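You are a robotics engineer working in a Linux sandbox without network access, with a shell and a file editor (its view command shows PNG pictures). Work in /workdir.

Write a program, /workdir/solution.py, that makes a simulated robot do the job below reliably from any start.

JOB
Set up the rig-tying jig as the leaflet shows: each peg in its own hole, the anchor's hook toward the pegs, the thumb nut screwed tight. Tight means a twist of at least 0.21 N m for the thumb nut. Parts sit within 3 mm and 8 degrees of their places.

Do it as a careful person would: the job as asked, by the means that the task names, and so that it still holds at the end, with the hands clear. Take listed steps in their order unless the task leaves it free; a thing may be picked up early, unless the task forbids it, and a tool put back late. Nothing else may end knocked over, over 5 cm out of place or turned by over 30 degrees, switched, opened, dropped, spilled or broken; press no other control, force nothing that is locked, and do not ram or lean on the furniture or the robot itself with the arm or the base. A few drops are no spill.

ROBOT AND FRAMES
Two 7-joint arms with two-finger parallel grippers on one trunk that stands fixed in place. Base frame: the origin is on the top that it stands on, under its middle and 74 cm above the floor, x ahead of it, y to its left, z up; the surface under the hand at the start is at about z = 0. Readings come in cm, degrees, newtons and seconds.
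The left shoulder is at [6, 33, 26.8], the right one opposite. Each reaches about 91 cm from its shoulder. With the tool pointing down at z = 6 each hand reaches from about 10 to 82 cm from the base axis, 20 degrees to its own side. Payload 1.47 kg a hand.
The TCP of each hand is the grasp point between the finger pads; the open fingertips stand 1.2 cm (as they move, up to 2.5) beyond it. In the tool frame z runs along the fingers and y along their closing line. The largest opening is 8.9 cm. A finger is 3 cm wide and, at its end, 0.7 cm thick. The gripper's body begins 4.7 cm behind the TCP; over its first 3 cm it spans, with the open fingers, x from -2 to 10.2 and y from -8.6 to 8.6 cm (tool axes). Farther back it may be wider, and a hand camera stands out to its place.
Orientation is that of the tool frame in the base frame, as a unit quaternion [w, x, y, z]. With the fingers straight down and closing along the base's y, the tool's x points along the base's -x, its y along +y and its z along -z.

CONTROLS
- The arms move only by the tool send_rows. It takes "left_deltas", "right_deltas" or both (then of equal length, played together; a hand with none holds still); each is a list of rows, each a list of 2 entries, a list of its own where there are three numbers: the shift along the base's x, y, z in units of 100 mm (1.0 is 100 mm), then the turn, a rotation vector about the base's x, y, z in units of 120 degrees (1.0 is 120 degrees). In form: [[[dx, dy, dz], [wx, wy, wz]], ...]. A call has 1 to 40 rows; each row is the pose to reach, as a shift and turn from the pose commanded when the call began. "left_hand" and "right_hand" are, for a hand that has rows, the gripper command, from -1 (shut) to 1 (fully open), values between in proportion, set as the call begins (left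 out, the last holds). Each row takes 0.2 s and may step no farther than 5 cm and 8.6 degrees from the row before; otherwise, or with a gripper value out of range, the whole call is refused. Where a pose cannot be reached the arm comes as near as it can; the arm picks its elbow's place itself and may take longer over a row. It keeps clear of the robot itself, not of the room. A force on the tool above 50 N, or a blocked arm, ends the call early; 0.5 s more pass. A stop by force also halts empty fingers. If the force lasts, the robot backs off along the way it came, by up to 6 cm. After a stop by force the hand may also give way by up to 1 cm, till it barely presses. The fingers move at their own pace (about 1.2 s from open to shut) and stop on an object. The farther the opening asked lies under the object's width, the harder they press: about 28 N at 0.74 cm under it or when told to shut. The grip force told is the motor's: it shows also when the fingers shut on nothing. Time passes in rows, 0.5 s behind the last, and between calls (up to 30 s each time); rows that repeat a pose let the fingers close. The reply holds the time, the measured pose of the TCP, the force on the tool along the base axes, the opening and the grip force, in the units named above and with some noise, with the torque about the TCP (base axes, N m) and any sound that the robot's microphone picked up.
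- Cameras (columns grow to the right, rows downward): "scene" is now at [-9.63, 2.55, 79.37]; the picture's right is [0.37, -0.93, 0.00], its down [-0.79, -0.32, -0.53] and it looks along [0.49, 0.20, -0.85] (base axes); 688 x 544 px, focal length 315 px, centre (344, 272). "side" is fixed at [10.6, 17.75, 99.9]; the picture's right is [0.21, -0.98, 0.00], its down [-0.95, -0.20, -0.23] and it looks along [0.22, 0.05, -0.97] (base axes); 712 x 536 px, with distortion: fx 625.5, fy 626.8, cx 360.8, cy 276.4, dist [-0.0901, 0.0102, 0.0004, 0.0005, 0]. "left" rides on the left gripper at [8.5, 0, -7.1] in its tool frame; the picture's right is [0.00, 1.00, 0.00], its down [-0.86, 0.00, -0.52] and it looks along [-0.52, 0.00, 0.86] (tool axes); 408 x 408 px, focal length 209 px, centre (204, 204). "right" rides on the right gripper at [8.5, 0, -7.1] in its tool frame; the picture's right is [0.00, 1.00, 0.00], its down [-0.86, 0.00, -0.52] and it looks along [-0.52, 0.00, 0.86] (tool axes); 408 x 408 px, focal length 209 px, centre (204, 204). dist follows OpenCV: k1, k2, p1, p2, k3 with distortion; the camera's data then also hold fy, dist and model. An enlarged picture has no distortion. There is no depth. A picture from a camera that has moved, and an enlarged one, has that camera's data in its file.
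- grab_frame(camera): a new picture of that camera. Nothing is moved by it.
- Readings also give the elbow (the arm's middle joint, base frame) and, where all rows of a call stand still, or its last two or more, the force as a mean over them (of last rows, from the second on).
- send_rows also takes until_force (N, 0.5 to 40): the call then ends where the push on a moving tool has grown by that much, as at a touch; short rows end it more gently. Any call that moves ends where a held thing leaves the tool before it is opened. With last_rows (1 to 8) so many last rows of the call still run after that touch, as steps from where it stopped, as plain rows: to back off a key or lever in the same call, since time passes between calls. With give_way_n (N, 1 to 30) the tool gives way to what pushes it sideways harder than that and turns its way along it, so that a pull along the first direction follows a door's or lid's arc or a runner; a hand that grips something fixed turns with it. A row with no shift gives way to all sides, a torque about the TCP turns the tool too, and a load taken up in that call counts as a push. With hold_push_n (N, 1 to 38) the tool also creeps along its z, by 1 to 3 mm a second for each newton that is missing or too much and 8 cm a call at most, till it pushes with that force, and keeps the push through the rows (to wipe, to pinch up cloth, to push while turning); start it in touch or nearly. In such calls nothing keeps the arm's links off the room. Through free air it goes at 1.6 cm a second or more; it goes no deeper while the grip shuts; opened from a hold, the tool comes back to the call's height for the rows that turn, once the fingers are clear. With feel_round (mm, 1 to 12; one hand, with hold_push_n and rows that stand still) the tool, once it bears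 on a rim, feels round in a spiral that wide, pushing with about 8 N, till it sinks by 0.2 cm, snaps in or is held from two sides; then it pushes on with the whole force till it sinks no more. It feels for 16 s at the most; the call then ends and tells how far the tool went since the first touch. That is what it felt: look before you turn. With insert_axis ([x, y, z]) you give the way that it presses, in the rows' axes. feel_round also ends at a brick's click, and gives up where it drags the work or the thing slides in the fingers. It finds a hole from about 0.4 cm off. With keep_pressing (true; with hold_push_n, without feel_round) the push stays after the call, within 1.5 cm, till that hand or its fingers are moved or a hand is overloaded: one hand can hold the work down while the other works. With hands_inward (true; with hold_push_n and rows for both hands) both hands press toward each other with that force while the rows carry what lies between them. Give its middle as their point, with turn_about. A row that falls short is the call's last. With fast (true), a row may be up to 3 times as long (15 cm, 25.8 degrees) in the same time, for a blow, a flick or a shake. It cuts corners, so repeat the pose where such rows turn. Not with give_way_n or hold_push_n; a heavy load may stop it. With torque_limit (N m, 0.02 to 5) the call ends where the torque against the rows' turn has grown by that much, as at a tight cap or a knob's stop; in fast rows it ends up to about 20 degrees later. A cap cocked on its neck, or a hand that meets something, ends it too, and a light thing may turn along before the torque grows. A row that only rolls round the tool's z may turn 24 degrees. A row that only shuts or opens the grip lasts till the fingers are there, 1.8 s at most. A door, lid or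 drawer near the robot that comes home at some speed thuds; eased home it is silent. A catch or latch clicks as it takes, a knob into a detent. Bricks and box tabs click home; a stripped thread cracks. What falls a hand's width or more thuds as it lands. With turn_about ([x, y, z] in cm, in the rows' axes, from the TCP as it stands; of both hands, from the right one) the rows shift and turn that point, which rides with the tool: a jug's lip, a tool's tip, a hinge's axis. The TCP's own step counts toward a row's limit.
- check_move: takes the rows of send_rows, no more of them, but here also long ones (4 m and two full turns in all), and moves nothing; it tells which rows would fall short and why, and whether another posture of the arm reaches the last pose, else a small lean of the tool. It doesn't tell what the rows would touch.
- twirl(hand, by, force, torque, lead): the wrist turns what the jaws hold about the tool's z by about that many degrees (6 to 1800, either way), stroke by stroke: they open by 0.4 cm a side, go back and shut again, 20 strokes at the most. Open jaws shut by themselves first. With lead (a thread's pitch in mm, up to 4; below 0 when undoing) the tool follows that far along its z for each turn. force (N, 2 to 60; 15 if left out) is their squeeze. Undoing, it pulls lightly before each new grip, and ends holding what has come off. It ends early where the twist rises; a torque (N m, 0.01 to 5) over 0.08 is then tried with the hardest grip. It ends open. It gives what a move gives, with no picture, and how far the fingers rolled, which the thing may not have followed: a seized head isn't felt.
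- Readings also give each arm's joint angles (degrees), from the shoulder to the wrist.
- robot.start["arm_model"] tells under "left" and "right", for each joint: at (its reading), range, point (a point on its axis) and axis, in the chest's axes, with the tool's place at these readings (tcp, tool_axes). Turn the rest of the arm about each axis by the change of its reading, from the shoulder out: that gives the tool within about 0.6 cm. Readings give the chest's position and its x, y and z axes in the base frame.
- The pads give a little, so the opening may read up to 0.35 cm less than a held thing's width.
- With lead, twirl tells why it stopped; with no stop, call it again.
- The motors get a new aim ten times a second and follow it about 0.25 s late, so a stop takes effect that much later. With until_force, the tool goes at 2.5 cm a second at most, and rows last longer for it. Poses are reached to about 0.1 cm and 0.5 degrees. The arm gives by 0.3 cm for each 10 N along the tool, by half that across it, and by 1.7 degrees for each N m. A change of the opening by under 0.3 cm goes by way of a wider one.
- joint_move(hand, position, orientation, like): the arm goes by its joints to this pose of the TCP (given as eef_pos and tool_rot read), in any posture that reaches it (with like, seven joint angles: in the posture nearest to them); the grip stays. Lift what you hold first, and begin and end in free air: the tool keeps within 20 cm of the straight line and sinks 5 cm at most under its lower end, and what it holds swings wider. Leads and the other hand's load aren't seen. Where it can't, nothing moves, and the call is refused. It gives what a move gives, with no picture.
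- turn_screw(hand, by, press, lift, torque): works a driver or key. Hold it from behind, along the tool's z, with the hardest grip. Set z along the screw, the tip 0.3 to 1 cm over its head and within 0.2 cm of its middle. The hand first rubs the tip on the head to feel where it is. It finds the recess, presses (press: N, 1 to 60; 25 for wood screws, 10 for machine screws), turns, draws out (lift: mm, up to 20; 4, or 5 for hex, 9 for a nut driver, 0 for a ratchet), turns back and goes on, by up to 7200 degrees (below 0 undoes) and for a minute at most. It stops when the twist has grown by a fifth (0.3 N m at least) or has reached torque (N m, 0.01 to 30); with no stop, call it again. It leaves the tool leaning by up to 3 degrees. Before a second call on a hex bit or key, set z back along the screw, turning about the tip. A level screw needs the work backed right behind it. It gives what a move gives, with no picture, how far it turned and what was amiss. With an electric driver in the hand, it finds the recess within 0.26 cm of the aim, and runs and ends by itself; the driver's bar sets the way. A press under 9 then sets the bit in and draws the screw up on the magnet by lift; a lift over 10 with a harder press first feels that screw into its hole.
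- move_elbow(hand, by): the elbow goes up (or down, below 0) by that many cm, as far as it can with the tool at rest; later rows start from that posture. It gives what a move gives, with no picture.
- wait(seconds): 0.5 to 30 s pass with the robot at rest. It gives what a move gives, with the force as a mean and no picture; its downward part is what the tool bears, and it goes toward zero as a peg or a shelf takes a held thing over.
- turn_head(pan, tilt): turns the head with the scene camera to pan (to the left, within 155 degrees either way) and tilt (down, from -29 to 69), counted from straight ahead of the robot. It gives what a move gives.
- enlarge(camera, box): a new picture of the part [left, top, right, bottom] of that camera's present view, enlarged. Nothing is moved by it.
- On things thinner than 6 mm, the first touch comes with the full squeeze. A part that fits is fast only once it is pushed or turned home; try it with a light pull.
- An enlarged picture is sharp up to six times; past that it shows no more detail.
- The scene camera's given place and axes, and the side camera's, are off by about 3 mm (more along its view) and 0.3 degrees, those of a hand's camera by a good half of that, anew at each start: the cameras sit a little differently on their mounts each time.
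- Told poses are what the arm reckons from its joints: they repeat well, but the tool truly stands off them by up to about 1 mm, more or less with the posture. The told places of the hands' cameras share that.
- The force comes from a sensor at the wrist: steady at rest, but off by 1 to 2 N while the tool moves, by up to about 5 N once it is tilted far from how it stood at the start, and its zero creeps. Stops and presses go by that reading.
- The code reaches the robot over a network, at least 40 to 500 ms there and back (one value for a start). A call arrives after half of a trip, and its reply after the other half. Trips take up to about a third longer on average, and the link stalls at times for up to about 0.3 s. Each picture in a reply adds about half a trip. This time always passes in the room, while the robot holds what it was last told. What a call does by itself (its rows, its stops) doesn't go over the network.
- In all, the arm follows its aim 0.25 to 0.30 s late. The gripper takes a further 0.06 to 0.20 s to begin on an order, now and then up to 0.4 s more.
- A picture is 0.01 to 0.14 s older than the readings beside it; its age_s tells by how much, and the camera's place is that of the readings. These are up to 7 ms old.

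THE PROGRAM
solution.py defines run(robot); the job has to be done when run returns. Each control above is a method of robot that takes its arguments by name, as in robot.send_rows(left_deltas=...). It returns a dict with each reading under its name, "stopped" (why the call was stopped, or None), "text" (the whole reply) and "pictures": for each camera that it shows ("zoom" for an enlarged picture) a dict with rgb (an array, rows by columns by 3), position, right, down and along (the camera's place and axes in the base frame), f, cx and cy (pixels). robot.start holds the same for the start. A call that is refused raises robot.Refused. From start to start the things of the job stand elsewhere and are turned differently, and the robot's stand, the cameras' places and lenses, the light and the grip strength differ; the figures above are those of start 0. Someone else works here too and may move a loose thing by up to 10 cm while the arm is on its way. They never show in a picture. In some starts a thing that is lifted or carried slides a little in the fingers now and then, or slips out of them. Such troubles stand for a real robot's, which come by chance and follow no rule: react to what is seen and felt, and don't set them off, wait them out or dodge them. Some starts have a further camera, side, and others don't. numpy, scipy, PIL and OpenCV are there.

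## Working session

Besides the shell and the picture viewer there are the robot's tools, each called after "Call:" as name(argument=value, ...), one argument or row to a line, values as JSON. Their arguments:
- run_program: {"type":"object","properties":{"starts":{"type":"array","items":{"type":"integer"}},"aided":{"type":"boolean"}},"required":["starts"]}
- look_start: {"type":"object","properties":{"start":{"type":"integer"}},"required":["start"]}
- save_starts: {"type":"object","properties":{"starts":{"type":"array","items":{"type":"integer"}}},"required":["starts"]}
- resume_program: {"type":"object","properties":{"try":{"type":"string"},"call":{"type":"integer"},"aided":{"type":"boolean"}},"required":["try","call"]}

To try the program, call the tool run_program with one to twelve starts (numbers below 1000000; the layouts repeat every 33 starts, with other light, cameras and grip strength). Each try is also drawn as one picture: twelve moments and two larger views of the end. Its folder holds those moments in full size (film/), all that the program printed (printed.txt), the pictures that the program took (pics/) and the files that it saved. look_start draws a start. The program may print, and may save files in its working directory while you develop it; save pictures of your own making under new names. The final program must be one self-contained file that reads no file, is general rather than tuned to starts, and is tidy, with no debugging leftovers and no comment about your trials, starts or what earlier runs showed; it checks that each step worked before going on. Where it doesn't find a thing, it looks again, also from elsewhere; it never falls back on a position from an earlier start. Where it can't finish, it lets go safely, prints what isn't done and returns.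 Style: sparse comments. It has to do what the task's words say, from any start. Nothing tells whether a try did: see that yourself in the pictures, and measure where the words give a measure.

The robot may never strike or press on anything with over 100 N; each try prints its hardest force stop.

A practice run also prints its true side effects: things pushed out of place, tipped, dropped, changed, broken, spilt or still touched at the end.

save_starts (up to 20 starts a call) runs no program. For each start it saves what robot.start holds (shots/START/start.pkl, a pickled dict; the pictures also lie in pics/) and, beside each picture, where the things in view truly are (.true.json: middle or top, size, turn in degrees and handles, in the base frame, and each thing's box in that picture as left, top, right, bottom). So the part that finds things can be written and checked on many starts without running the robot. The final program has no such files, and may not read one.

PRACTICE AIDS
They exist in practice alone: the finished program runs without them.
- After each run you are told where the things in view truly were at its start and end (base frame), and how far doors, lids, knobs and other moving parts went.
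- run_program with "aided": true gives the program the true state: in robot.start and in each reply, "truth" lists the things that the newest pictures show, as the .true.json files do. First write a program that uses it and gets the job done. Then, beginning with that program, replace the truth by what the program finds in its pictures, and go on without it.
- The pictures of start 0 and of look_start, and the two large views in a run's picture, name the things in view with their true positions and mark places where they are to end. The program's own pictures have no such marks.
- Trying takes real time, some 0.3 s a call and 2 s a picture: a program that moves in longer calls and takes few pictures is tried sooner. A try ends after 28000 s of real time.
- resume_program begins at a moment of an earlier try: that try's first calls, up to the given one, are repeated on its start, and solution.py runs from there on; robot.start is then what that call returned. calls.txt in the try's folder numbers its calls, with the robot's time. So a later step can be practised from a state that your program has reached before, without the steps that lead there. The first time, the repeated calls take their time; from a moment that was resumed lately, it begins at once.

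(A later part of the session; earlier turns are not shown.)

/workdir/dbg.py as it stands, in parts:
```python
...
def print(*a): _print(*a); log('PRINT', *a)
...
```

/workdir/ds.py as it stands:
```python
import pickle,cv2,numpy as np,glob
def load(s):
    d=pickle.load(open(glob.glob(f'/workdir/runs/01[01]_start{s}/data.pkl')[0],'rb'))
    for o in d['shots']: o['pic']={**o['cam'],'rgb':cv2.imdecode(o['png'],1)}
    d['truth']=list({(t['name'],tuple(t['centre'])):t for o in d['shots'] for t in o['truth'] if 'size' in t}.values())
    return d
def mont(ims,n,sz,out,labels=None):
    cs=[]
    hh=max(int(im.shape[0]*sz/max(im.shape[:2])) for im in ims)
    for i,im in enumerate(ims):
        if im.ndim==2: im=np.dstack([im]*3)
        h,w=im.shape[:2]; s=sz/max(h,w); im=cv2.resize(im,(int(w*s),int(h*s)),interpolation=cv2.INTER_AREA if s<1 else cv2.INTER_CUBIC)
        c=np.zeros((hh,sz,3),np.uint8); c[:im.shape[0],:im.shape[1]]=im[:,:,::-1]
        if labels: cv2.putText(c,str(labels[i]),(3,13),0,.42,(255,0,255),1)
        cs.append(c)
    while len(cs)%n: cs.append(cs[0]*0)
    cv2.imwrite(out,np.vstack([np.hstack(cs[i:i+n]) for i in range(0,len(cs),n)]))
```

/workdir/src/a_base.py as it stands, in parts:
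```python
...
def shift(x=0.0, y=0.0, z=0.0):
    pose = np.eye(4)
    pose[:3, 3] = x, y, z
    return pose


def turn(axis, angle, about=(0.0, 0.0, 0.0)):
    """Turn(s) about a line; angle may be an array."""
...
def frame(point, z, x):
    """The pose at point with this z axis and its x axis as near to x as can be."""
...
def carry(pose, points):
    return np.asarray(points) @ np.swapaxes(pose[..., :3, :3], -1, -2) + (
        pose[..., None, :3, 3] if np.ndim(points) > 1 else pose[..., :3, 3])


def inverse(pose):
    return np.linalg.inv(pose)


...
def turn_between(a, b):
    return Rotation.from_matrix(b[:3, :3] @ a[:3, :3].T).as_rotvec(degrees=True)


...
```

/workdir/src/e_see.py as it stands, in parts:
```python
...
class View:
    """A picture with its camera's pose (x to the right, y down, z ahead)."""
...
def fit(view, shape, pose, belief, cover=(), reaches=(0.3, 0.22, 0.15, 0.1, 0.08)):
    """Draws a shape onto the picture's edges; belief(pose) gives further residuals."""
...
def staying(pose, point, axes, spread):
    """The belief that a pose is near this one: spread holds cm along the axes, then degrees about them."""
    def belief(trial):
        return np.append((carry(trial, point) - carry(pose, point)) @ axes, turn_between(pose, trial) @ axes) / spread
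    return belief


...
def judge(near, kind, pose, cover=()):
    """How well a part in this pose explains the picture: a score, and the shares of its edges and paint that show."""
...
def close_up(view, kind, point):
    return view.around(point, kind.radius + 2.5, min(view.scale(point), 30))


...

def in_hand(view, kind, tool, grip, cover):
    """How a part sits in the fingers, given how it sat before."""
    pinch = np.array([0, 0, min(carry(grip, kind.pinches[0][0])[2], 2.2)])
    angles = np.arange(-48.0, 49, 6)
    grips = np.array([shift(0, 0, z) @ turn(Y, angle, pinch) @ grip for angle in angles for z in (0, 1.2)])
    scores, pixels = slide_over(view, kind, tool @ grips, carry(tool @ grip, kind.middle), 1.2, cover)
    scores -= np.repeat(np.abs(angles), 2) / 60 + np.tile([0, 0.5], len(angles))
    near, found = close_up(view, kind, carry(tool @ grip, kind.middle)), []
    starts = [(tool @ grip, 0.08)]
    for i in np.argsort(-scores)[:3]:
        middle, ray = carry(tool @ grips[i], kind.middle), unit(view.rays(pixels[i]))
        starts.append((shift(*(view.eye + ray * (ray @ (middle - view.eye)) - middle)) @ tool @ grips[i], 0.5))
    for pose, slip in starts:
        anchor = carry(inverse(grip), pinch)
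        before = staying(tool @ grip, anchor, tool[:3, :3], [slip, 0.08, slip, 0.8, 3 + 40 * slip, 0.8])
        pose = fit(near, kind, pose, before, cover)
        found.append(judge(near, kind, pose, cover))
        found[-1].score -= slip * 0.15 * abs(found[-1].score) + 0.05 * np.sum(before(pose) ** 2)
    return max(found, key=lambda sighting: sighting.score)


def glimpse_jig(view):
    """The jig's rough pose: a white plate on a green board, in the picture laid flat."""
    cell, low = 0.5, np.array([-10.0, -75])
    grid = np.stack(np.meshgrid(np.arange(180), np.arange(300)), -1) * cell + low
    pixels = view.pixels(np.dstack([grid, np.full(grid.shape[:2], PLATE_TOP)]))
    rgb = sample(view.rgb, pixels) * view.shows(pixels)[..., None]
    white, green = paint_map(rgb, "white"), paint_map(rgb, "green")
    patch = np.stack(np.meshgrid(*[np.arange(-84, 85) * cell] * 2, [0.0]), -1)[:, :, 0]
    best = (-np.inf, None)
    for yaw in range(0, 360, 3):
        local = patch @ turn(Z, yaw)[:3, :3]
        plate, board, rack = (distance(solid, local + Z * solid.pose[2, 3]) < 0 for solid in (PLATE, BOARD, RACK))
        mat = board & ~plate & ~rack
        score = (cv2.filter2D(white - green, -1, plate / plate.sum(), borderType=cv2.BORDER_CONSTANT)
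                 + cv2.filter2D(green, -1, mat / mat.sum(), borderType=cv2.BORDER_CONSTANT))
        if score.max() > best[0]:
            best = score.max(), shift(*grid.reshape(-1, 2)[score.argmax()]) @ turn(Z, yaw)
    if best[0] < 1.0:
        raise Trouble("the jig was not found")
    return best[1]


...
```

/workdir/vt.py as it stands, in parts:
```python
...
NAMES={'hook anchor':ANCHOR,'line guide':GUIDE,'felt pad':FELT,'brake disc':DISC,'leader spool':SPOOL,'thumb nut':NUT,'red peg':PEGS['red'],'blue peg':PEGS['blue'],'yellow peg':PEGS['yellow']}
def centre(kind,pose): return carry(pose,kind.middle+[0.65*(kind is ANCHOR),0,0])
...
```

```bash
cd /workdir && cut -c1-190 runs/011_start6/log.txt | head -130
```

```text
  18    36 cal left [ 0.16 -0.1   0.11] [-0.    0.07  0.02] jig [30.1   3.11  0.  ] -89.79
  30    60 cal right [ 0.04 -0.1  -0.02] [0.08 0.07 0.04] jig [30.11  2.87  0.  ] -89.97
  33    68 FILL anchor 0
  41    68 spot 14.2s #1 eye [-9.39 -0.02 79.31] missing []
  41    68     spool at [41.81  5.27  2.3 ] tilt 0 yaw 0 ERR [-0.09 -0.13  0.  ] (tilt 0 yaw 89.0) sc 51.7 e 0.85 p 0.89
  41    68     felt pad at [ 24.6  -20.6    2.25] tilt 0 yaw 0 ERR [-0.1  -0.1  -0.05] (tilt 0 yaw -90.0) sc 17.9 e 0.83 p 0.81
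  41    68     guide at [ 48.14 -17.24   3.74] tilt 0 yaw 54 ERR [-0.06 -0.14 -0.06] (tilt 0 yaw -128.0) sc 15.8 e 0.76 p 0.84
  41    68     brake disc at [42.12 -4.13  2.2 ] tilt 0 yaw 0 ERR [-0.08 -0.13 -0.  ] (tilt 0 yaw -90.0) sc 13.6 e 0.84 p 0.86
  41    68     red peg at [47.11 10.16  3.43] tilt 0 yaw -0 ERR [-0.09 -0.14 -0.07] (tilt 0 yaw 56.0) sc 12.5 e 0.84 p 0.86
  41    68     blue peg at [47.7  29.63  3.43] tilt 0 yaw -0 ERR [-0.1  -0.17 -0.07] (tilt 0 yaw -47.0) sc 11.5 e 0.77 p 0.90
  41    68     thumb nut at [ 49.32 -11.14   1.95] tilt 0 yaw -0 ERR [-0.08 -0.14 -0.05] (tilt 0 yaw -63.0) sc 11.4 e 0.82 p 0.77
  41    68     yellow peg at [39.11 10.57  3.43] tilt 0 yaw 0 ERR [-0.09 -0.13 -0.07] (tilt 0 yaw 16.0) sc 11.2 e 0.79 p 0.89
  41    68     anchor at [47.03 23.31  3.34] tilt 0 yaw 66 ERR [-0.17 -0.19 -0.06] (tilt 0 yaw 65.0) sc 10.1 e 0.66 p 0.70
  41    68     blue peg at [20.72  5.89  3.43] tilt 0 yaw 0 ERR [-0.08 -0.11 -0.07] (tilt 0 yaw 149.0) sc 9.7 e 0.79 p 0.87
  41    68     red peg at [19.61  0.99  3.43] tilt 0 yaw 0 ERR [-0.09 -0.11 -0.07] (tilt 0 yaw -57.0) sc 9.5 e 0.81 p 0.89
  41    68  plan 1.4s anchor  right cost 1.6 tilt 0 -> 0 w 2.0 tcp [46.76 22.72  5.74]
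  46   100   refresh anchor at [47.11 23.43  3.34] tilt 0 yaw 65 ERR [-0.09 -0.07 -0.06] (tilt 0 yaw 65.0) sc 12.3 e 0.72 p 0.91 #2
  52   113   in_hand anchor moved [-0.01 -0.01  0.01] [ 0.  -1.6 -0.1] at [47.11 23.43 11.93] tilt 2 yaw 65 ERR [ 0.01 -0.07 -0.07] (tilt 1 yaw 65.0) sc 10.5 e 0.68 p 0.85 #3
  52   113   taken, opening 1.99 force 24.2
  54   118   in_hand anchor moved [0.07 0.1  0.07] [-0.   1.8  0. ] at [29.96 17.92 11.9 ] tilt 2 yaw -90 ERR [-0.04 -0.08 -0.1 ] (tilt 2 yaw -90.0) sc 9.7 e 0.75 p 0.70 #4
  57   122   in_hand anchor moved [-0.01  0.03  0.01] [ 0.1 -0.  -0.2] at [30.09 18.07  6.02] tilt 0 yaw -90 ERR [-0.11 -0.13 -0.08] (tilt 1 yaw -90.0) sc 7.6 e 0.65 p 0.63 #5
  58   122    jig_here [ 0.02 -0.02 -0.02] 
  60   125   in_hand anchor moved [ 0.07 -0.   -0.03] [ 0.1 -1.1 -0.2] at [30.09 17.92  6.06] tilt 1 yaw -90 ERR [-0.11 -0.18 -0.04] (tilt 1 yaw -90.0) sc 7.6 e 0.67 p 0.66 #6
  61   125    jig_here [ 0.02  0.01 -0.01] 
  63   127   in_hand anchor moved [-0.    0.01  0.01] [ 0.2  0.8 -0.1] at [30.18 18.    6.03] tilt 1 yaw -90 ERR [-0.12 -0.2  -0.07] (tilt 1 yaw -90.0) sc 7.9 e 0.66 p 0.64 #7
  64   127    jig_here [ 0.01 -0.02 -0.02] 
  66   130   in_hand anchor moved [-0.   -0.02 -0.03] [-0.1 -0.9 -0.1] at [30.09 18.01  6.03] tilt 1 yaw -90 ERR [-0.11 -0.19 -0.07] (tilt 1 yaw -90.0) sc 8.0 e 0.68 p 0.68 #8
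  67   130    jig_here [ 0.03  0.01 -0.01] 
  69   132   in_hand anchor moved [-0.    0.01  0.01] [ 0.   0.8 -0.1] at [30.08 18.    6.01] tilt 1 yaw -90 ERR [-0.12 -0.2  -0.09] (tilt 1 yaw -91.0) sc 7.6 e 0.65 p 0.64 #9
  70   132    jig_here [ 0.02 -0.   -0.01] 
  71   140    send_rows {'until_force': 6} stopped: stopped in row 24 (right hand): the force on the tool change pos [30.3  18.81  6.48] F [-0.6  0.5  0.3] []
  71   140   inserted lift -0.10
  74   143    jig_here [ 0.01  0.   -0.03] 
  74   143   check anchor home True lift -0.05 at [30.12 18.02  4.06] tilt 0 yaw -90 ERR [-0.08 -0.18 -0.04] (tilt 0 yaw -91.0) sc 10.1 e 0.81 p 0.50 #10
  74   143 FILL guide 0
  74   143  plan 0.6s guide  right cost 0.6 tilt 0 -> 0 w 1.6 tcp [ 48.14 -17.24   5.74]
  77   149   refresh guide at [ 48.09 -17.19   3.73] tilt 0 yaw 53 ERR [-0.11 -0.09 -0.07] (tilt 0 yaw -128.0) sc 15.1 e 0.87 p 0.81 #11
  83   161   in_hand guide moved [-0.02  0.04  0.01] [ 0.3 -0.3 -0. ] at [ 48.04 -17.19  11.77] tilt 0 yaw 53 ERR [-0.16 -0.09 -0.03] (tilt 1 yaw -127.0) sc 8.4 e 0.83 p 0.24 #12
  83   161   taken, opening 1.6 force 25.9
  85   164   in_hand guide moved [-0.05  0.08 -0.02] [ 0.1 -0.5  0.1] at [30.01 -6.72 11.83] tilt 0 yaw 90 ERR [-0.09 -0.12  0.03] (tilt 0 yaw -90.0) sc 5.4 e 0.74 p 0.24 #13
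  88   168   in_hand guide moved [-0.22 -0.04 -0.79] [-0.1 37.6  0.1] at [30.18 -6.45  7.24] tilt 37 yaw 90 ERR [-0.12  0.15  0.74] (tilt 1 yaw -90.0) sc 5.2 e 0.42 p 0.64 #14
  89   168    jig_here [-0.03  0.01  0.02] 
  91   172   in_hand guide moved [-0.01  0.05 -0.02] [-0.  -0.5  0.1] at [30.05 -6.73  6.44] tilt 0 yaw 90 ERR [-0.15 -0.43  0.74] (tilt 36 yaw -90.0) sc 4.4 e 0.46 p 0.49 #15
  92   172    jig_here [-0.05  0.01 -0.02] 
  93   176    send_rows {'until_force': 6} stopped: stopped in row 6 (right hand): the force on the tool changed pos [30.18 -7.65  6.94] F [0.5 0.5 0.4] []
  94   193    send_rows {'hold_push_n': 9} stopped: None pos [30.15 -7.63  6.9 ] F [0.3 0.  9.2] []
  95   194    send_rows {'until_force': 6} stopped: stopped in row 4 (right hand): the force on the tool changed pos [30.13 -7.64  6.93] F [0.6 0.7 1.4] []
  98   197   in_hand guide moved [-0.02  0.01 -0.02] [ 0.1  0.1 -0.1] at [30.12 -6.68  6.42] tilt 0 yaw 90 ERR [-0.18 -0.38  0.82] (tilt 36 yaw -90.0) sc 4.5 e 0.42 p 0.56 #16
  99   197    jig_here [-0.03  0.03  0.01] 
 101   200   in_hand guide moved [-0.06  0.02  0.08] [ 0.  -0.4  0. ] at [30.13 -6.6   6.48] tilt 1 yaw 90 ERR [-0.17 -0.2   0.78] (tilt 37 yaw -90.0) sc 5.1 e 0.50 p 0.53 #17
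 102   200    jig_here [-0.04  0.06 -0.01] 
 104   202   in_hand guide moved [-0.18 -0.15 -0.18] [  0.1 -26.1  -0.2] at [30.17 -6.6   6.59] tilt 26 yaw 90 ERR [-0.03 -0.2   0.99] (tilt 36 yaw -90.0) sc 3.6 e 0.45 p 0.46 #18
 105   202    jig_here [-0.03  0.05 -0.03] 
 107   206   in_hand guide moved [0.08 0.06 0.09] [-0.1 20.8  0.1] at [30.05 -6.8   6.28] tilt 21 yaw 90 ERR [-0.05  0.1   0.88] (tilt 9 yaw -90.0) sc 5.6 e 0.46 p 0.59 #19
 108   206    jig_here [-0.05  0.01 -0.01] 
 110   209   in_hand guide moved [-0.14 -0.05 -0.46] [ 0.2 -2.8 -0.1] at [30.12 -7.46  6.7 ] tilt 2 yaw 90 ERR [ 0.02 -0.16  1.3 ] (tilt 22 yaw -90.0) sc 2.9 e 0.41 p 0.46 #20
 111   209    jig_here [-0.09  0.12 -0.01] 
 112   212    send_rows {'until_force': 6} stopped: stopped in row 4 (right hand): the force on the tool changed pos [30.13 -8.31  6.97] F [ 0.5 -0.4  0.4] []
 113   223    send_rows {'hold_push_n': 9} stopped: stopped in row 2 (right hand): it sank and bears again, or i pos [30.14 -8.64  6.62] F [ 0.2 -0.1  1.3] []
 114   224    send_rows {'until_force': 6} stopped: stopped in row 4 (right hand): the force on the tool changed pos [30.15 -8.65  6.66] F [-0.1  1.   0.8] []
 116   227    send_rows {'until_force': 6} stopped: stopped in row 2 (right hand): the force on the tool changed pos [30.16 -8.58  6.66] F [0.2 1.3 1.4] []
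 117   227   in_hand guide moved [-0.11  0.04 -0.35] [  0.  -25.2  -0.1] at [30.11 -7.83  6.79] tilt 30 yaw 89 ERR [-0.09 -0.33  1.69] (tilt 24 yaw -91.0) sc 4.6 e 0.47 p 0.51 #21
 118   227    jig_here [-0.1   0.03 -0.  ] 
 120   231   in_hand guide moved [0.33 0.05 0.66] [-0.2 28.4  0. ] at [30.04 -6.36  5.99] tilt 28 yaw 90 ERR [-0.16  0.24  0.99] (tilt 3 yaw -90.0) sc 4.9 e 0.45 p 0.59 #22
 121   231    jig_here [-0.08 -0.03 -0.02] 
 123   234   in_hand guide moved [-0.1  -0.08 -0.43] [  0.1 -24.4  -0.1] at [30.09 -7.74  6.43] tilt 22 yaw 90 ERR [-0.01 -0.34  1.33] (tilt 23 yaw -91.0) sc 3.2 e 0.44 p 0.44 #23
 124   234    jig_here [-0.08 -0.   -0.  ] 
 126   238   in_hand guide moved [0.22 0.05 0.29] [-0.1 28.6  0. ] at [30.05 -6.69  6.25] tilt 28 yaw 90 ERR [-0.05  0.01  1.05] (tilt 2 yaw -90.0) sc 6.0 e 0.47 p 0.61 #24
 127   238    jig_here [-0.1  -0.   -0.02] 
 129   241   in_hand guide moved [-0.05  0.05 -0.41] [ -0.4 -22.1   0.2] at [29.96 -7.71  6.42] tilt 20 yaw 89 ERR [-0.14 -0.61  1.32] (tilt 17 yaw -91.0) sc 4.3 e 0.46 p 0.53 #25
 130   241    jig_here [-0.12  0.1  -0.01] 
 131   244    send_rows {'until_force': 6} stopped: stopped in row 4 (right hand): the force on the tool changed pos [30.09 -8.16  6.61] F [1.4 1.6 1. ] []
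 132   251    send_rows {'hold_push_n': 9} stopped: stopped in row 2 (right hand): it sank and bears again, or i pos [30.1  -8.16  6.52] F [1.1 1.5 0.8] []
 133   253    send_rows {'until_force': 6} stopped: stopped in row 3 (right hand): the force on the tool changed pos [30.11 -8.16  6.54] F [0.5 1.1 1.4] []
 134   254 PRINT Trying again: the guide did not go into its place.
 137   258   in_hand guide moved [ 0.21 -0.01  1.37] [-0.1 12.1  0.1] at [ 41.16 -25.58  10.4 ] tilt 12 yaw 75 ERR [-0.14  0.02 -0.  ] (tilt 6 yaw -105.0) sc 4.9 e 0.61 p 0.38 #26
 140   262   in_hand guide moved [ 0.01 -0.01  0.04] [ 0.1 -3.2 -0. ] at [ 41.1  -25.6   11.73] tilt 3 yaw 75 ERR [-0.1   0.1   0.03] (tilt 6 yaw -105.0) sc 5.8 e 0.65 p 0.32 #27
 143   271    send_rows {'until_force': 3} stopped: stopped in row 18 (right hand): the force on the tool change pos [ 41.05 -26.41   5.44] F [ 0.1  0.4 -0.3] []
 145   275 FILL guide 1
 145   275  plan 1.3s guide  right cost 1.5 tilt 0 -> 0 w 1.6 tcp [ 41.12 -25.62   6.04]
 148   279   refresh guide at [ 41.11 -25.66   3.73] tilt 0 yaw -104 ERR [-0.19 -0.16 -0.07] (tilt 0 yaw -105.0) sc 15.9 e 0.85 p 0.93 #28
 154   291   in_hand guide moved [-0.    0.1   0.02] [-0.  -0.5  0. ] at [ 41.11 -25.79  11.82] tilt 0 yaw -104 ERR [-0.19 -0.09 -0.08] (tilt 0 yaw -104.0) sc 12.0 e 0.82 p 0.64 #29
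 154   291   taken, opening 1.6 force 25.3
 156   294   in_hand guide moved [-0.17  0.02  0.21] [-0.2  1.9 -0. ] at [29.86 -6.62 11.57] tilt 2 yaw -90 ERR [-0.34 -0.12 -0.33] (tilt 0 yaw -89.0) sc 11.9 e 0.88 p 0.60 #30
 158   296   in_hand guide moved [-0.02 -0.01 -0.01] [ 0.  -0.3 -0.1] at [30.1  -6.71 11.85] tilt 0 yaw -90 ERR [-0.3  -0.11 -0.25] (tilt 2 yaw -89.0) sc 12.8 e 0.87 p 0.63 #31
 161   300   in_hand guide moved [ 0.   -0.05 -0.01] [-0.1  0.7 -0.1] at [30.12 -6.72  6.4 ] tilt 1 yaw -90 ERR [-0.38 -0.12 -0.3 ] (tilt 1 yaw -89.0) sc 12.5 e 0.82 p 0.56 #32
 162   300    jig_here [-0.05 -0.02  0.  ] 
 164   302   in_hand guide moved [0.   0.03 0.01] [-0.   0.2 -0.1] at [30.04 -6.73  6.41] tilt 0 yaw -90 ERR [-0.36 -0.13 -0.29] (tilt 2 yaw -90.0) sc 11.2 e 0.82 p 0.55 #33
 165   302    jig_here [-0.06 -0.02  0.01] 
 167   305   in_hand guide moved [-0.02 -0.   -0.01] [ 0.1 -1.7 -0. ] at [30.01 -6.72  6.51] tilt 2 yaw -90 ERR [-0.39 -0.12 -0.19] (tilt 2 yaw -90.0) sc 11.7 e 0.83 p 0.58 #34
 168   305    jig_here [-0.07 -0.02  0.01] 
 170   308   in_hand guide moved [-0.03 -0.02 -0.  ] [ 0.1 -0.5 -0. ] at [30.05 -6.8   6.46] tilt 1 yaw -90 ERR [-0.35 -0.2  -0.24] (tilt 1 yaw -89.0) sc 11.5 e 0.84 p 0.55 #35
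 171   308    jig_here [-0.06 -0.03  0.02] 
 173   310   in_hand guide moved [ 0.01 -0.01 -0.  ] [ 0.1  2.  -0. ] at [30.1  -6.77  6.45] tilt 2 yaw -90 ERR [-0.3  -0.17 -0.25] (tilt 0 yaw -90.0) sc 12.4 e 0.81 p 0.58 #36
 174   310    jig_here [-0.07 -0.02  0.  ] 
 175   315    send_rows {'until_force': 6} stopped: stopped in row 14 (right hand): the force on the tool change pos [30.35 -6.63  8.04] F [0.2 0.2 0.1] []
 176   323    send_rows {'hold_push_n': 9} stopped: stopped in row 2 (right hand): it sank and bears again, or i pos [29.99 -6.7   6.74] F [ 0.4  0.2 -0.2] []
 176   323   inserted lift -0.32
 179   326    jig_here [-0.07 -0.04  0.01] 
 179   326   check guide home True lift -0.13 at [30.06 -6.78  4.41] tilt 0 yaw -90 ERR [-0.14 -0.18 -0.09] (tilt 0 yaw -90.0) sc 10.6 e 0.84 p 0.61 #37
 179   326 FILL red peg 0
 179   326  plan 1.2s red peg  right cost 0.3 tilt 0 -> 0 w 1.4 tcp [47.1  10.16  5.94]
 182   332   refresh red peg at [47.12 10.18  3.43] tilt 0 yaw -0 ERR [-0.08 -0.12 -0.07] (tilt 0 yaw 56.0) sc 10.8 e 0.85 p 0.89 #38
 188   344   in_hand red peg moved [-0.01  0.04  0.01] [-0.4 -0.5 -0. ] at [47.09 10.11 11.52] tilt 1 yaw 177 ERR [-0.11 -0.09  0.02] (tilt 0 yaw 56.0) sc 8.0 e 0.69 p 0.62 #39
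 188   344   taken, opening 1.41 force 26.3
 190   346   in_hand red peg moved [-0.19  0.05  0.29] [ 0.4  1.1 -0. ] at [32.68 14.88 11.25] tilt 1 yaw 150 ERR [-0.32 -0.02 -0.35] (tilt 1 yaw 29.0) sc 7.6 e 0.73 p 0.65 #40
 192   348   in_hand red peg moved [0.03 0.01 0.03] [ 0.4  0.5 -0. ] at [32.85 14.88 11.52] tilt 1 yaw 150 ERR [-0.35 -0.02 -0.38] (tilt 1 yaw 28.0) sc 7.7 e 0.73 p 0.64 #41
 195   353   in_hand red peg moved [-0.06  0.01 -0.04] [ 0.  -1.3  0. ] at [32.9  14.86  6.12] tilt 1 yaw 150 ERR [-0.3  -0.04 -0.38] (tilt 1 yaw 28.0) sc 7.1 e 0.70 p 0.62 #42
 196   353    jig_here [-0.02 -0.05 -0.  ] 
 198   355   in_hand red peg moved [ 0.01  0.01 -0.  ] [-0.   0.6 -0. ] at [32.95 14.83  6.14] tilt 1 yaw 150 ERR [-0.25 -0.07 -0.36] (tilt 0 yaw 28.0) sc 7.7 e 0.74 p 0.65 #43
 199   355    jig_here [-0.01 -0.06 -0.01] 
 201   358   in_hand red peg moved [ 0.02 -0.    0.02] [ 0.   0.5 -0. ] at [32.84 14.85  6.12] tilt 1 yaw 150 ERR [-0.26 -0.05 -0.38] (tilt 1 yaw 28.0) sc 7.0 e 0.69 p 0.62 #44
 202   358    jig_here [ 0.   -0.04 -0.  ] 
 204   360   in_hand red peg moved [-0.02  0.01 -0.01] [ 0.  -0.4 -0. ] at [32.89 14.75  6.13] tilt 1 yaw 150 ERR [-0.31 -0.05 -0.27] (tilt 1 yaw 28.0) sc 7.1 e 0.71 p 0.61 #45
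 205   360    jig_here [-0.01 -0.07  0.02] 
 207   363   in_hand red peg moved [0.   0.02 0.01] [ 0.1 -0.3 -0. ] at [32.88 14.79  6.2 ] tilt 0 yaw 150 ERR [-0.32 -0.11 -0.3 ] (tilt 1 yaw 28.0) sc 6.7 e 0.69 p 0.61 #46
 208   363    jig_here [-0.01 -0.06 -0.  ] 
 209   368    send_rows {'until_force': 6} stopped: stopped in row 16 (right hand): the force on the tool change pos [33.23 14.92  7.98] F [0.5 0.3 0.5] []
 210   376    send_rows {'hold_push_n': 9} stopped: stopped in row 2 (right hand): it sank and bears again, or i pos [32.86 14.92  6.69] F [0.2 0.2 1.3] []
 210   376   inserted lift -0.42
 213   379    jig_here [-0.03 -0.04 -0.02] 
 213   379   check red peg home True lift -0.18 at [32.86 14.84  4.03] tilt 0 yaw -90 ERR [-0.04 -0.16 -0.17] (tilt 0 yaw 28.0) sc 6.9 e 0.71 p 0.81 #47
 213   379 FILL blue peg 0
 213   379  plan 1.4s blue peg  right cost 0.5 tilt 0 -> 0 w 1.4 tcp [20.72  5.89  5.94]
 216   384   refresh blue peg at [20.71  5.89  3.43] tilt 0 yaw -0 ERR [-0.09 -0.11 -0.07] (tilt 0 yaw 149.0) sc 9.7 e 0.80 p 0.87 #48
 222   396   in_hand blue peg moved [0.   0.07 0.03] [-0.3 -0.6 -0. ] at [20.66  5.85 11.61] tilt 1 yaw 164 ERR [-0.04 -0.15  0.01] (tilt 1 yaw 148.0) sc 6.0 e 0.65 p 0.54 #49
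 222   396   taken, opening 1.41 force 27.0
 224   399   in_hand blue peg moved [-0.01  0.08 -0.  ] [0.3 0.5 0. ] at [27.32 11.26 11.53] tilt 1 yaw 150 ERR [-0.08 -0.14 -0.07] (tilt 1 yaw 135.0) sc 5.4 e 0.65 p 0.51 #50
 227   403   in_hand blue peg moved [-0.03  0.01  0.03] [ 0.2 -1.5 -0. ] at [27.22 11.25  6.13] tilt 1 yaw 150 ERR [-0.18 -0.15 -0.07] (tilt 1 yaw 135.0) sc 5.3 e 0.68 p 0.44 #51
 228   403    jig_here [-0.05 -0.04  0.  ] 
```

```bash
cd /workdir && cat > sm.py <<'E'
import sys,glob,cv2,ds
run=glob.glob(f'/workdir/runs/{sys.argv[1]}*')[0]; ims=[];L=[]
for a in sys.argv[2:]:
    lo,_,hi=a.partition('-')
    for n in range(int(lo),int(hi or lo)+1):
        for f in glob.glob(f'{run}/s{n:03d}_*.jpg'): ims.append(cv2.imread(f)[...,::-1]); L.append(f.split('/')[-1][1:-4])
ds.mont(ims,min(6,len(ims)),240,'v/a.png',L)
E
python sm.py 011_start6 3-5 12-14 29-30 32 39-40 42; sed -n '131,$p' runs/011_start6/log.txt | grep -v jig_here | awk 'NR>38' | cut -c1-175 | grep -v "in_hand.* \(red\|blue\|yellow\) peg" | tail -n 62
```

```text
 347   603   in_hand felt pad moved [-0.01 -0.03 -0.02] [-0.  -0.1 -0. ] at [ 30.11 -11.52   8.11] tilt 0 yaw -120 ERR [-0.09 -0.02 -0.09] (tilt 1 yaw -30.0) sc 16.5 e 0.90 p 
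 349   613   inserted lift 0.64
 352   617   check felt pad home True lift -0.01 at [ 30.05 -11.55   3.34] tilt 0 yaw -90 ERR [-0.05  0.05 -0.06] (tilt 0 yaw -28.0) sc 16.3 e 0.84 p 0.74 #85
 352   617 FILL spool 0
 352   617  plan 1.6s spool  left cost 1.7 tilt 0 -> 0 w 5.4 tcp [41.81  5.27  3.72]
 355   622   refresh spool at [41.77  5.53  2.3 ] tilt 0 yaw -0 ERR [-0.13  0.13 -0.  ] (tilt 0 yaw 89.0) sc 45.9 e 0.81 p 0.85 #86
 361   636   in_hand spool moved [-0.01 -0.07  0.03] [ 0.   0.2 -0. ] at [41.7   5.51 12.09] tilt 0 yaw -92 ERR [-0.1   0.01 -0.01] (tilt 0 yaw 88.0) sc 46.1 e 0.91 p 0.85 #87
 361   636   taken, opening 5.28 force 27.6
 363   639   in_hand spool moved [-0.03 -0.03 -0.03] [ 0.  -0.1 -0. ] at [ 30.2  -11.63  12.14] tilt 0 yaw -105 ERR [-0.1   0.07 -0.06] (tilt 0 yaw 75.0) sc 45.8 e 0.91 p 0.86
 366   644   in_hand spool moved [-0.    0.02 -0.  ] [ 0.1 -0.  -0. ] at [ 29.99 -11.86   9.06] tilt 0 yaw -105 ERR [-0.11  0.04 -0.04] (tilt 0 yaw 75.0) sc 47.4 e 0.93 p 0.86
 369   647   in_hand spool moved [ 0.    0.02 -0.01] [ 0.  -0.1  0. ] at [ 30.09 -11.57   8.98] tilt 1 yaw -105 ERR [-0.11  0.03 -0.02] (tilt 1 yaw 75.0) sc 46.5 e 0.91 p 0.86
 372   650   in_hand spool moved [ 0.01 -0.01  0.02] [ 0.  -0.1  0. ] at [ 30.08 -11.55   8.94] tilt 0 yaw -105 ERR [-0.12  0.05 -0.06] (tilt 0 yaw 75.0) sc 45.8 e 0.91 p 0.86
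 375   652   in_hand spool moved [-0.    0.01  0.01] [0.  0.1 0. ] at [ 29.99 -11.56   9.05] tilt 0 yaw -105 ERR [-0.11  0.04 -0.05] (tilt 0 yaw 75.0) sc 46.9 e 0.92 p 0.87 #9
 378   655   in_hand spool moved [-0.   -0.05 -0.  ] [ 0.   0.1 -0. ] at [ 30.09 -11.44   8.95] tilt 0 yaw -105 ERR [-0.11  0.06 -0.05] (tilt 1 yaw 75.0) sc 46.1 e 0.92 p 0.86
 380   665    send_rows {'until_force': 6} stopped: stopped in row 39 (left hand): the force on the tool changed pos [ 30.1  -11.53   6.06] F [-0.4  0.3  0.2] []
 380   665   inserted lift -0.02
 383   668   check spool home True lift -0.03 at [ 30.01 -11.52   4.54] tilt 0 yaw -90 ERR [-0.09  0.08 -0.06] (tilt 0 yaw 75.0) sc 51.9 e 0.89 p 0.89 #94
 383   668 FILL brake disc 0
 383   668  plan 1.3s brake disc  left cost 2.7 tilt 0 -> 0 w 3.2 tcp [42.13 -4.13  4.19]
 386   675   refresh brake disc at [42.09 -3.88  2.2 ] tilt 0 yaw -0 ERR [-0.11  0.12 -0.  ] (tilt 0 yaw -90.0) sc 14.3 e 0.86 p 0.86 #95
 392   688   in_hand brake disc moved [-0.3  -0.05  0.23] [ 0.  -1.6 -0. ] at [42.04 -4.18 10.61] tilt 2 yaw -75 ERR [-0.06 -0.18 -0.29] (tilt 0 yaw -90.0) sc 11.8 e 0.86 p 0.
 392   688   taken, opening 3.19 force 11.2
 394   690   in_hand brake disc moved [-0.03 -0.04 -0.02] [0.1 0.4 0. ] at [ 30.19 -11.76  10.78] tilt 0 yaw -105 ERR [-0.11 -0.16 -0.22] (tilt 2 yaw -120.0) sc 11.3 e 0.86 p 
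 397   694   in_hand brake disc moved [-0.01 -0.03  0.01] [-0.   1.3  0. ] at [ 30.04 -11.72   8.  ] tilt 1 yaw -105 ERR [-0.16 -0.22 -0.3 ] (tilt 1 yaw -120.0) sc 10.8 e 0.85
 400   697   in_hand brake disc moved [0.02 0.05 0.03] [-0.  -0.1 -0. ] at [ 29.97 -11.55   7.99] tilt 0 yaw -105 ERR [-0.13 -0.15 -0.31] (tilt 0 yaw -120.0) sc 11.1 e 0.85 p 
 403   700   in_hand brake disc moved [-0.01  0.   -0.01] [-0.1 -0.7 -0. ] at [ 30.07 -11.54   7.99] tilt 1 yaw -105 ERR [-0.13 -0.14 -0.31] (tilt 0 yaw -120.0) sc 11.4 e 0.86
 405   705    send_rows {'until_force': 4} stopped: stopped in row 15 (left hand): the force on the tool changed pos [ 30.22 -11.35   9.16] F [-0.5 -0.6  0.1] []
 408   708   in_hand brake disc moved [-0.04 -0.03 -0.04] [ 0.  -3.6  0. ] at [ 30.16 -11.72   8.04] tilt 3 yaw -105 ERR [-0.14 -0.22 -0.26] (tilt 4 yaw -120.0) sc 11.5 e 0.87
 411   711   in_hand brake disc moved [0.01 0.   0.02] [ 0.  -0.3  0. ] at [ 29.99 -11.57   8.  ] tilt 0 yaw -105 ERR [-0.11 -0.17 -0.3 ] (tilt 0 yaw -120.0) sc 11.5 e 0.88 p 
 414   713   in_hand brake disc moved [ 0.   -0.03  0.01] [ 0.  -0.1  0. ] at [ 30.11 -11.57   7.97] tilt 0 yaw -105 ERR [-0.19 -0.17 -0.33] (tilt 1 yaw -120.0) sc 11.0 e 0.87
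 417   716   in_hand brake disc moved [-0.02  0.05 -0.01] [-0.  -0.1 -0. ] at [ 29.96 -11.54   7.97] tilt 0 yaw -105 ERR [-0.14 -0.24 -0.33] (tilt 0 yaw -120.0) sc 11.2 e 0.87
 420   718   in_hand brake disc moved [-0.01 -0.01 -0.  ] [ 0.  -0.1  0. ] at [ 30.08 -11.54   8.05] tilt 0 yaw -105 ERR [-0.12 -0.24 -0.25] (tilt 1 yaw -120.0) sc 11.5 e 0.87
 422   724    send_rows {'until_force': 4} stopped: stopped in row 15 (left hand): the force on the tool changed pos [ 30.19 -11.48   9.19] F [-0.8 -0.8 -0.1] []
 425   727   in_hand brake disc moved [ 0.01 -0.01 -0.01] [-0.  -3.8  0. ] at [ 30.18 -11.65   8.  ] tilt 4 yaw -105 ERR [-0.12 -0.15 -0.3 ] (tilt 4 yaw -120.0) sc 11.2 e 0.88
 428   730   in_hand brake disc moved [ 0.02 -0.01  0.03] [-0.  -0.1  0. ] at [ 30.06 -11.54   7.99] tilt 0 yaw -105 ERR [-0.14 -0.14 -0.31] (tilt 0 yaw -119.0) sc 11.0 e 0.87
 430   735   inserted lift 0.63
 433   738   check brake disc home True lift 0.02 at [ 30.05 -11.56   5.81] tilt 0 yaw -90 ERR [-0.05  0.14  0.01] (tilt 0 yaw -110.0) sc 10.0 e 0.79 p 0.53 #108
 433   738 FILL thumb nut 0
 433   738  plan 1.6s thumb nut  left cost 2.8 tilt 0 -> 0 w 3.0 tcp [ 49.32 -11.14   4.2 ]
 436   748   refresh thumb nut at [ 49.32 -10.87   1.95] tilt 0 yaw -0 ERR [-0.08  0.13 -0.05] (tilt 0 yaw -63.0) sc 11.0 e 0.74 p 0.83 #109
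 441   760 PRINT Trying again: the fingers did not close well on the thumb nut.
 442   762 FILL thumb nut 1
 442   762  plan 1.5s thumb nut  left cost 2.6 tilt 0 -> 0 w 3.0 tcp [ 49.32 -10.87   4.2 ]
 445   766   refresh thumb nut at [51.23 -9.53  1.42] tilt 62 yaw -180 ERR [ 5.63 -3.93 -0.58] (tilt 0 yaw -62.0) sc 4.4 e 0.78 p 0.00 #110
 446   766 spot 0.2s #111 eye [41.04 -8.68 20.07] missing []
 446   766     thumb nut at [45.55 -5.51  1.95] tilt 0 yaw 0 ERR [-0.05  0.09 -0.05] (tilt 0 yaw -62.0) sc 10.5 e 0.70 p 0.85
 446   766 PRINT Trying again: the thumb nut is not where it was.
 446   766 FILL thumb nut 2
 446   766  plan 2.0s thumb nut  left cost 2.6 tilt 0 -> 0 w 3.0 tcp [45.55 -5.51  4.2 ]
 449   772   refresh thumb nut at [45.5  -5.48  1.95] tilt 0 yaw 0 ERR [-0.1   0.12 -0.05] (tilt 0 yaw -62.0) sc 10.5 e 0.70 p 0.84 #112
 455   785   in_hand thumb nut moved [-0.23  0.05  0.15] [-0.   0.5  0. ] at [45.68 -5.46 10.77] tilt 1 yaw -15 ERR [ 0.08  0.04 -0.13] (tilt 0 yaw -62.0) sc 8.6 e 0.73 p 0.85
 455   785   taken, opening 2.89 force 23.4
 457   787   in_hand thumb nut moved [ 0.   -0.   -0.01] [ 0.  -0.9  0. ] at [ 30.07 -11.73  10.86] tilt 1 yaw -15 ERR [ 0.07  0.07 -0.14] (tilt 1 yaw -62.0) sc 9.2 e 0.73 p 0
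 460   790   in_hand thumb nut moved [-0.    0.02 -0.01] [-0.  -0.1 -0. ] at [ 30.16 -11.71   8.65] tilt 1 yaw -15 ERR [ 0.06  0.09 -0.15] (tilt 0 yaw -62.0) sc 9.0 e 0.72 p 0
 463   793   in_hand thumb nut moved [ 0.02 -0.01  0.01] [0. 0. 0.] at [ 30.12 -11.57   8.63] tilt 0 yaw -15 ERR [ 0.12  0.03 -0.17] (tilt 1 yaw -62.0) sc 9.8 e 0.77 p 0.86 #1
 465   799   inserted lift 0.65
 466   826    twirl {'by': 360} stopped: None pos [ 30.2  -11.63   9.62] F [-0.4 -0.3 -0.5] ['fingers rolled: 360.0']
 468   892    twirl {'by': 1440} stopped: None pos [ 30.16 -11.6    8.7 ] F [-0.4 -0.3  0. ] ['fingers rolled: 960.0']
 470   963    twirl {'by': 1440} stopped: the twist at the wrist rose to the torque asked for pos [ 30.21 -11.59   8.85] F [-0.3 -0.5 -0.4] ['fingers rolled: 849.0']
 473   966   check thumb nut home True lift 0.04 at [ 30.07 -11.51   6.65] tilt 0 yaw -90 ERR [-0.03  0.09 -0.05] (tilt 0 yaw -87.0) sc 10.3 e 0.74 p 0.81 #117
 473   966 PRINT The jig is set up.
 475   974 END
```

View /workdir/v/a.png

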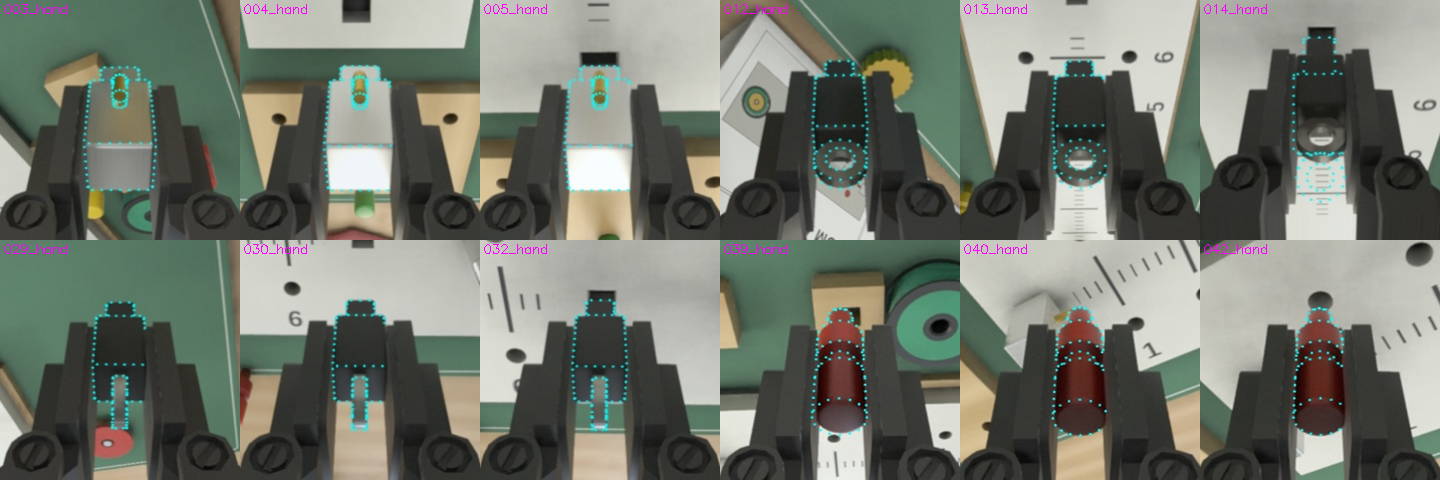

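```bash
cd /workdir && python - <<'E'
import re
p='src/e_see.py'; s=open(p).read()
a=s.index('def in_hand('); b=s.index('def glimpse_jig')
s=s[:a]+'''def in_hand(view, kind, tool, grip, cover, lifted):
    """How a part sits in the fingers: at its former height until it is lifted, then perhaps slid down or swung."""
    pose, near = tool @ grip, close_up(view, kind, carry(tool @ grip, kind.middle))
    pads, axes = carry(tool, 1.8 * Z), frame(0 * Z, Z, np.cross(tool[:3, 1], Z))[:3, :3]

    def likeliest(steps, angles, spread):
        belief, found = staying(pose, carry(inverse(pose), pads), axes, spread), []
        for step, angle in itertools.product(steps, angles):
            start = shift(*axes @ step) @ turn(tool[:3, 1], angle, pads) @ pose
            found.append(judge(near, kind, fit(near, kind, start, belief, cover), cover))
        return max(found, key=lambda sighting: sighting.edges - 0.015 * np.linalg.norm(belief(sighting.pose)) ** 2)

    if lifted:
        seen = likeliest(np.outer([0, 0.4, 0.8, 1.2], -Z), [0], [0.02, 0.05, 0.7, 0.4, 0.5, 0.4])
    else:
        seen = likeliest(np.outer([0, 0.3, -0.3], X), [0], [0.3, 0.2, 0.02, 1.5, 0.7, 1.5])
    if seen.edges < 0.6:
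        swung = likeliest(np.outer([0, 0.5, 1.0], -Z), range(-40, 41, 8), [0.15, 0.15, 0.7, 3, 20, 3])
        seen = swung if swung.edges > seen.edges + 0.12 else seen
    return seen


'''+s[b:]
open(p,'w').write(s)
E
cat > kl.py <<'E'
import pickle
exec(open('/workdir/vt.py').read())
KINDS={k.name:k for k in NAMES.values()}
def kload(f):
    d=pickle.load(open(f,'rb')); rgb=cv2.imdecode(d['png'],1)
    d['view']=View(rgb,d['pose'],d['focal'],d['centre'],np.unpackbits(d['valid'])[:rgb.shape[0]*rgb.shape[1]].reshape(rgb.shape[:2])); d['n']=int(f.split('/')[-1][1:4])
    if 'kind' in d: d['kind']=KINDS[d['kind']]
    return d
def truth_of(d,kind,pose):
    c=[t for t in d['truth'] if NAMES.get(t['name']) is kind and 'size' in t]
    return min(c,key=lambda t:np.linalg.norm(centre(kind,pose)-t['centre'])) if c else None
E
cat > t_hand.py <<'E'
import sys
exec(open('/workdir/kl.py').read())
run=glob.glob(f'runs/{sys.argv[1]}*')[0]; first=True
for f in sorted(glob.glob(run+'/k*')):
    if 'hand' not in f: first=True; continue
    d=kload(f); k=d['kind']
    if first: grip=d['grip']; print()
    t0=time.time(); r=in_hand(d['view'],k,d['tool'],grip,d['cover'],not first); g=inverse(d['tool'])@r.pose
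    t=truth_of(d,k,r.pose)
    mv=carry(g,k.middle)-carry(grip,k.middle)
    if first: print(k.name,d['n'],'first',mv,turn_between(grip,g).round(1),'%.2f'%r.edges,'ERR',centre(k,r.pose)-t['centre'],'\n    ',end=''); grip=g
    else: print('%d[%.2f %.2f %.2f|%.1f e%.2f]'%(d['n'],*mv,turn_between(grip,g)[1],r.edges),end=' ')
    first=False
E
python t_hand.py 011_start6
```

```text
anchor 3 first [-0.07  0.01  0.  ] [ 0.1  0.2 -0.5] 0.65 ERR [-0.   -0.13 -0.04] 
    4[-0.00 0.08 0.23|0.1 e0.76] 5[0.00 0.09 0.21|0.1 e0.67] 6[0.00 0.07 0.22|0.1 e0.66] 7[-0.00 0.09 0.25|0.1 e0.67] 8[0.00 0.07 0.20|0.1 e0.69] 9[-0.00 0.08 0.24|0.1 e0.67] 
guide 12 first [-0.02  0.04  0.  ] [ 0.5 -0.1 -0.1] 0.83 ERR [-0.17 -0.09 -0.03] 
    13[-0.00 0.07 -0.08|-0.1 e0.69] 14[-0.00 0.06 -0.02|-0.0 e0.70] 15[0.14 0.02 0.28|-21.1 e0.69] 16[-0.04 0.01 -0.06|0.1 e0.61] 17[0.00 0.06 -0.00|0.1 e0.58] 18[0.09 -0.00 0.22|-22.7 e0.69] 19[-0.01 0.04 -0.06|-0.1 e0.66] 20[-0.07 0.08 -0.11|4.4 e0.61] 21[-0.02 0.01 -0.04|0.0 e0.52] 22[-0.01 0.02 -0.13|0.1 e0.62] 23[0.00 0.03 0.00|-0.0 e0.49] 24[-0.02 0.04 -0.13|0.1 e0.62] 25[-0.00 0.06 -0.04|21.1 e0.62] 26[-0.03 0.06 -0.12|19.4 e0.77] 27[-0.05 0.04 -0.11|19.9 e0.75] 
guide 29 first [0.   0.11 0.  ] [-0.1 -0.1 -0.1] 0.82 ERR [-0.19 -0.1  -0.07] 
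    30[-0.00 0.02 0.07|-0.0 e0.85] 31[-0.00 0.01 0.01|-0.0 e0.82] 32[-0.00 -0.03 0.02|0.0 e0.79] 33[0.00 -0.00 0.03|0.0 e0.75] 34[-0.00 0.00 0.01|-0.1 e0.77] 35[-0.00 -0.02 -0.01|0.0 e0.77] 36[-0.00 -0.04 -0.02|-0.0 e0.78] 
red peg 39 first [-0.    0.05  0.  ] [-0.7 -0.1  0. ] 0.67 ERR [-0.11 -0.09  0.03] 
    40[-0.00 0.02 0.07|-0.1 e0.70] 41[0.00 0.03 0.15|-0.1 e0.68] 42[-0.00 0.03 0.01|-0.1 e0.63] 43[-0.00 0.04 0.02|-0.1 e0.65] 44[-0.00 0.04 0.08|-0.1 e0.63] 45[-0.00 0.04 0.03|-0.1 e0.63] 46[-0.42 0.11 0.38|-38.6 e0.76] 
blue peg 49 first [0.02 0.09 0.  ] [-0.3 -0.1 -0. ] 0.63 ERR [-0.04 -0.17  0.04] 
    50[-0.00 0.05 -0.01|0.0 e0.65] 51[-0.07 0.05 0.03|-3.9 e0.72] 52[-0.00 0.05 0.02|-0.0 e0.61] 
yellow peg 55 first [-0.01  0.04  0.  ] [-0.2 -0.1  0. ] 0.65 ERR [-0.06 -0.08 -0.1 ] 
    56[-0.00 -0.03 0.06|-0.1 e0.65] 57[-0.14 0.01 0.07|-1.4 e0.71] 58[-0.00 -0.01 -0.14|-0.1 e0.62] 59[-0.41 0.01 0.20|-38.7 e0.75] 
blue peg 62 first [ 0.06 -0.07  0.  ] [ 0.6 -0.1 -0. ] 0.70 ERR [-0.09  0.05 -0.02] 
    63[-0.00 0.06 -0.08|-0.1 e0.63] 64[-0.00 0.06 -0.08|-0.1 e0.64] 65[-0.00 0.06 -0.05|-0.0 e0.62] 66[-0.00 0.06 -0.07|-0.1 e0.61] 67[-0.00 0.06 -0.08|-0.0 e0.61] 68[-0.00 0.06 -0.06|-0.1 e0.62] 
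red peg 71 first [0.   0.02 0.  ] [-0.4 -0.   0. ] 0.66 ERR [ 0.01  0.15 -0.02] 
    72[-0.00 -0.10 0.05|-0.1 e0.68] 73[-0.00 -0.09 0.06|-0.0 e0.61] 74[-0.00 -0.07 0.12|-0.0 e0.68] 75[-0.00 -0.09 0.08|-0.0 e0.64] 
felt pad 78 first [ 0.02 -0.1   0.01] [0.  0.5 0. ] 0.78 ERR [-0.1   0.16 -0.04] 
    79[0.00 0.03 0.11|0.1 e0.87] 80[0.00 0.00 0.08|0.1 e0.89] 81[0.00 -0.02 0.09|0.1 e0.89] 82[0.00 -0.02 0.09|0.1 e0.90] 83[0.00 0.03 0.10|0.1 e0.89] 84[0.00 0.00 0.06|0.1 e0.89] 
spool 87 first [ 0.01 -0.08  0.01] [ 0.1  0.2 -0. ] 0.89 ERR [-0.1   0.03  0.01] 
    88[-0.01 -0.02 -0.05|0.1 e0.89] 89[-0.01 -0.00 -0.05|0.1 e0.91] 90[-0.01 0.01 -0.06|0.1 e0.90] 91[-0.00 -0.01 -0.03|0.0 e0.90] 92[-0.00 0.01 -0.02|0.0 e0.92] 93[-0.01 -0.04 -0.03|0.1 e0.91] 
brake disc 96 first [-0.07 -0.05  0.  ] [ 0.1  0.1 -0. ] 0.84 ERR [-0.12  0.04 -0.06] 
    97[-0.00 -0.03 -0.04|0.1 e0.83] 98[-0.00 -0.05 -0.02|0.1 e0.81] 99[-0.00 -0.01 0.04|0.0 e0.84] 100[-0.00 -0.01 -0.01|0.1 e0.83] 101[0.00 -0.02 -0.09|-0.2 e0.76] 102[0.01 -0.02 -0.06|-0.1 e0.74] 103[0.01 -0.05 -0.05|-0.2 e0.75] 104[0.01 -0.01 -0.08|-0.1 e0.75] 105[0.01 -0.03 -0.09|-0.1 e0.78] 106[-0.00 -0.02 0.02|-0.0 e0.67] 107[-0.02 -0.03 0.12|-0.0 e0.64] 
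thumb nut 113 first [-0.07  0.04  0.  ] [-0.   0.3 -0. ] 0.67 ERR [-0.06  0.08  0.02] 
    114[-0.00 0.00 0.02|0.0 e0.73] 115[-0.00 0.02 -0.00|0.1 e0.73] 116[-0.00 0.01 0.03|0.1 e0.76] 
```

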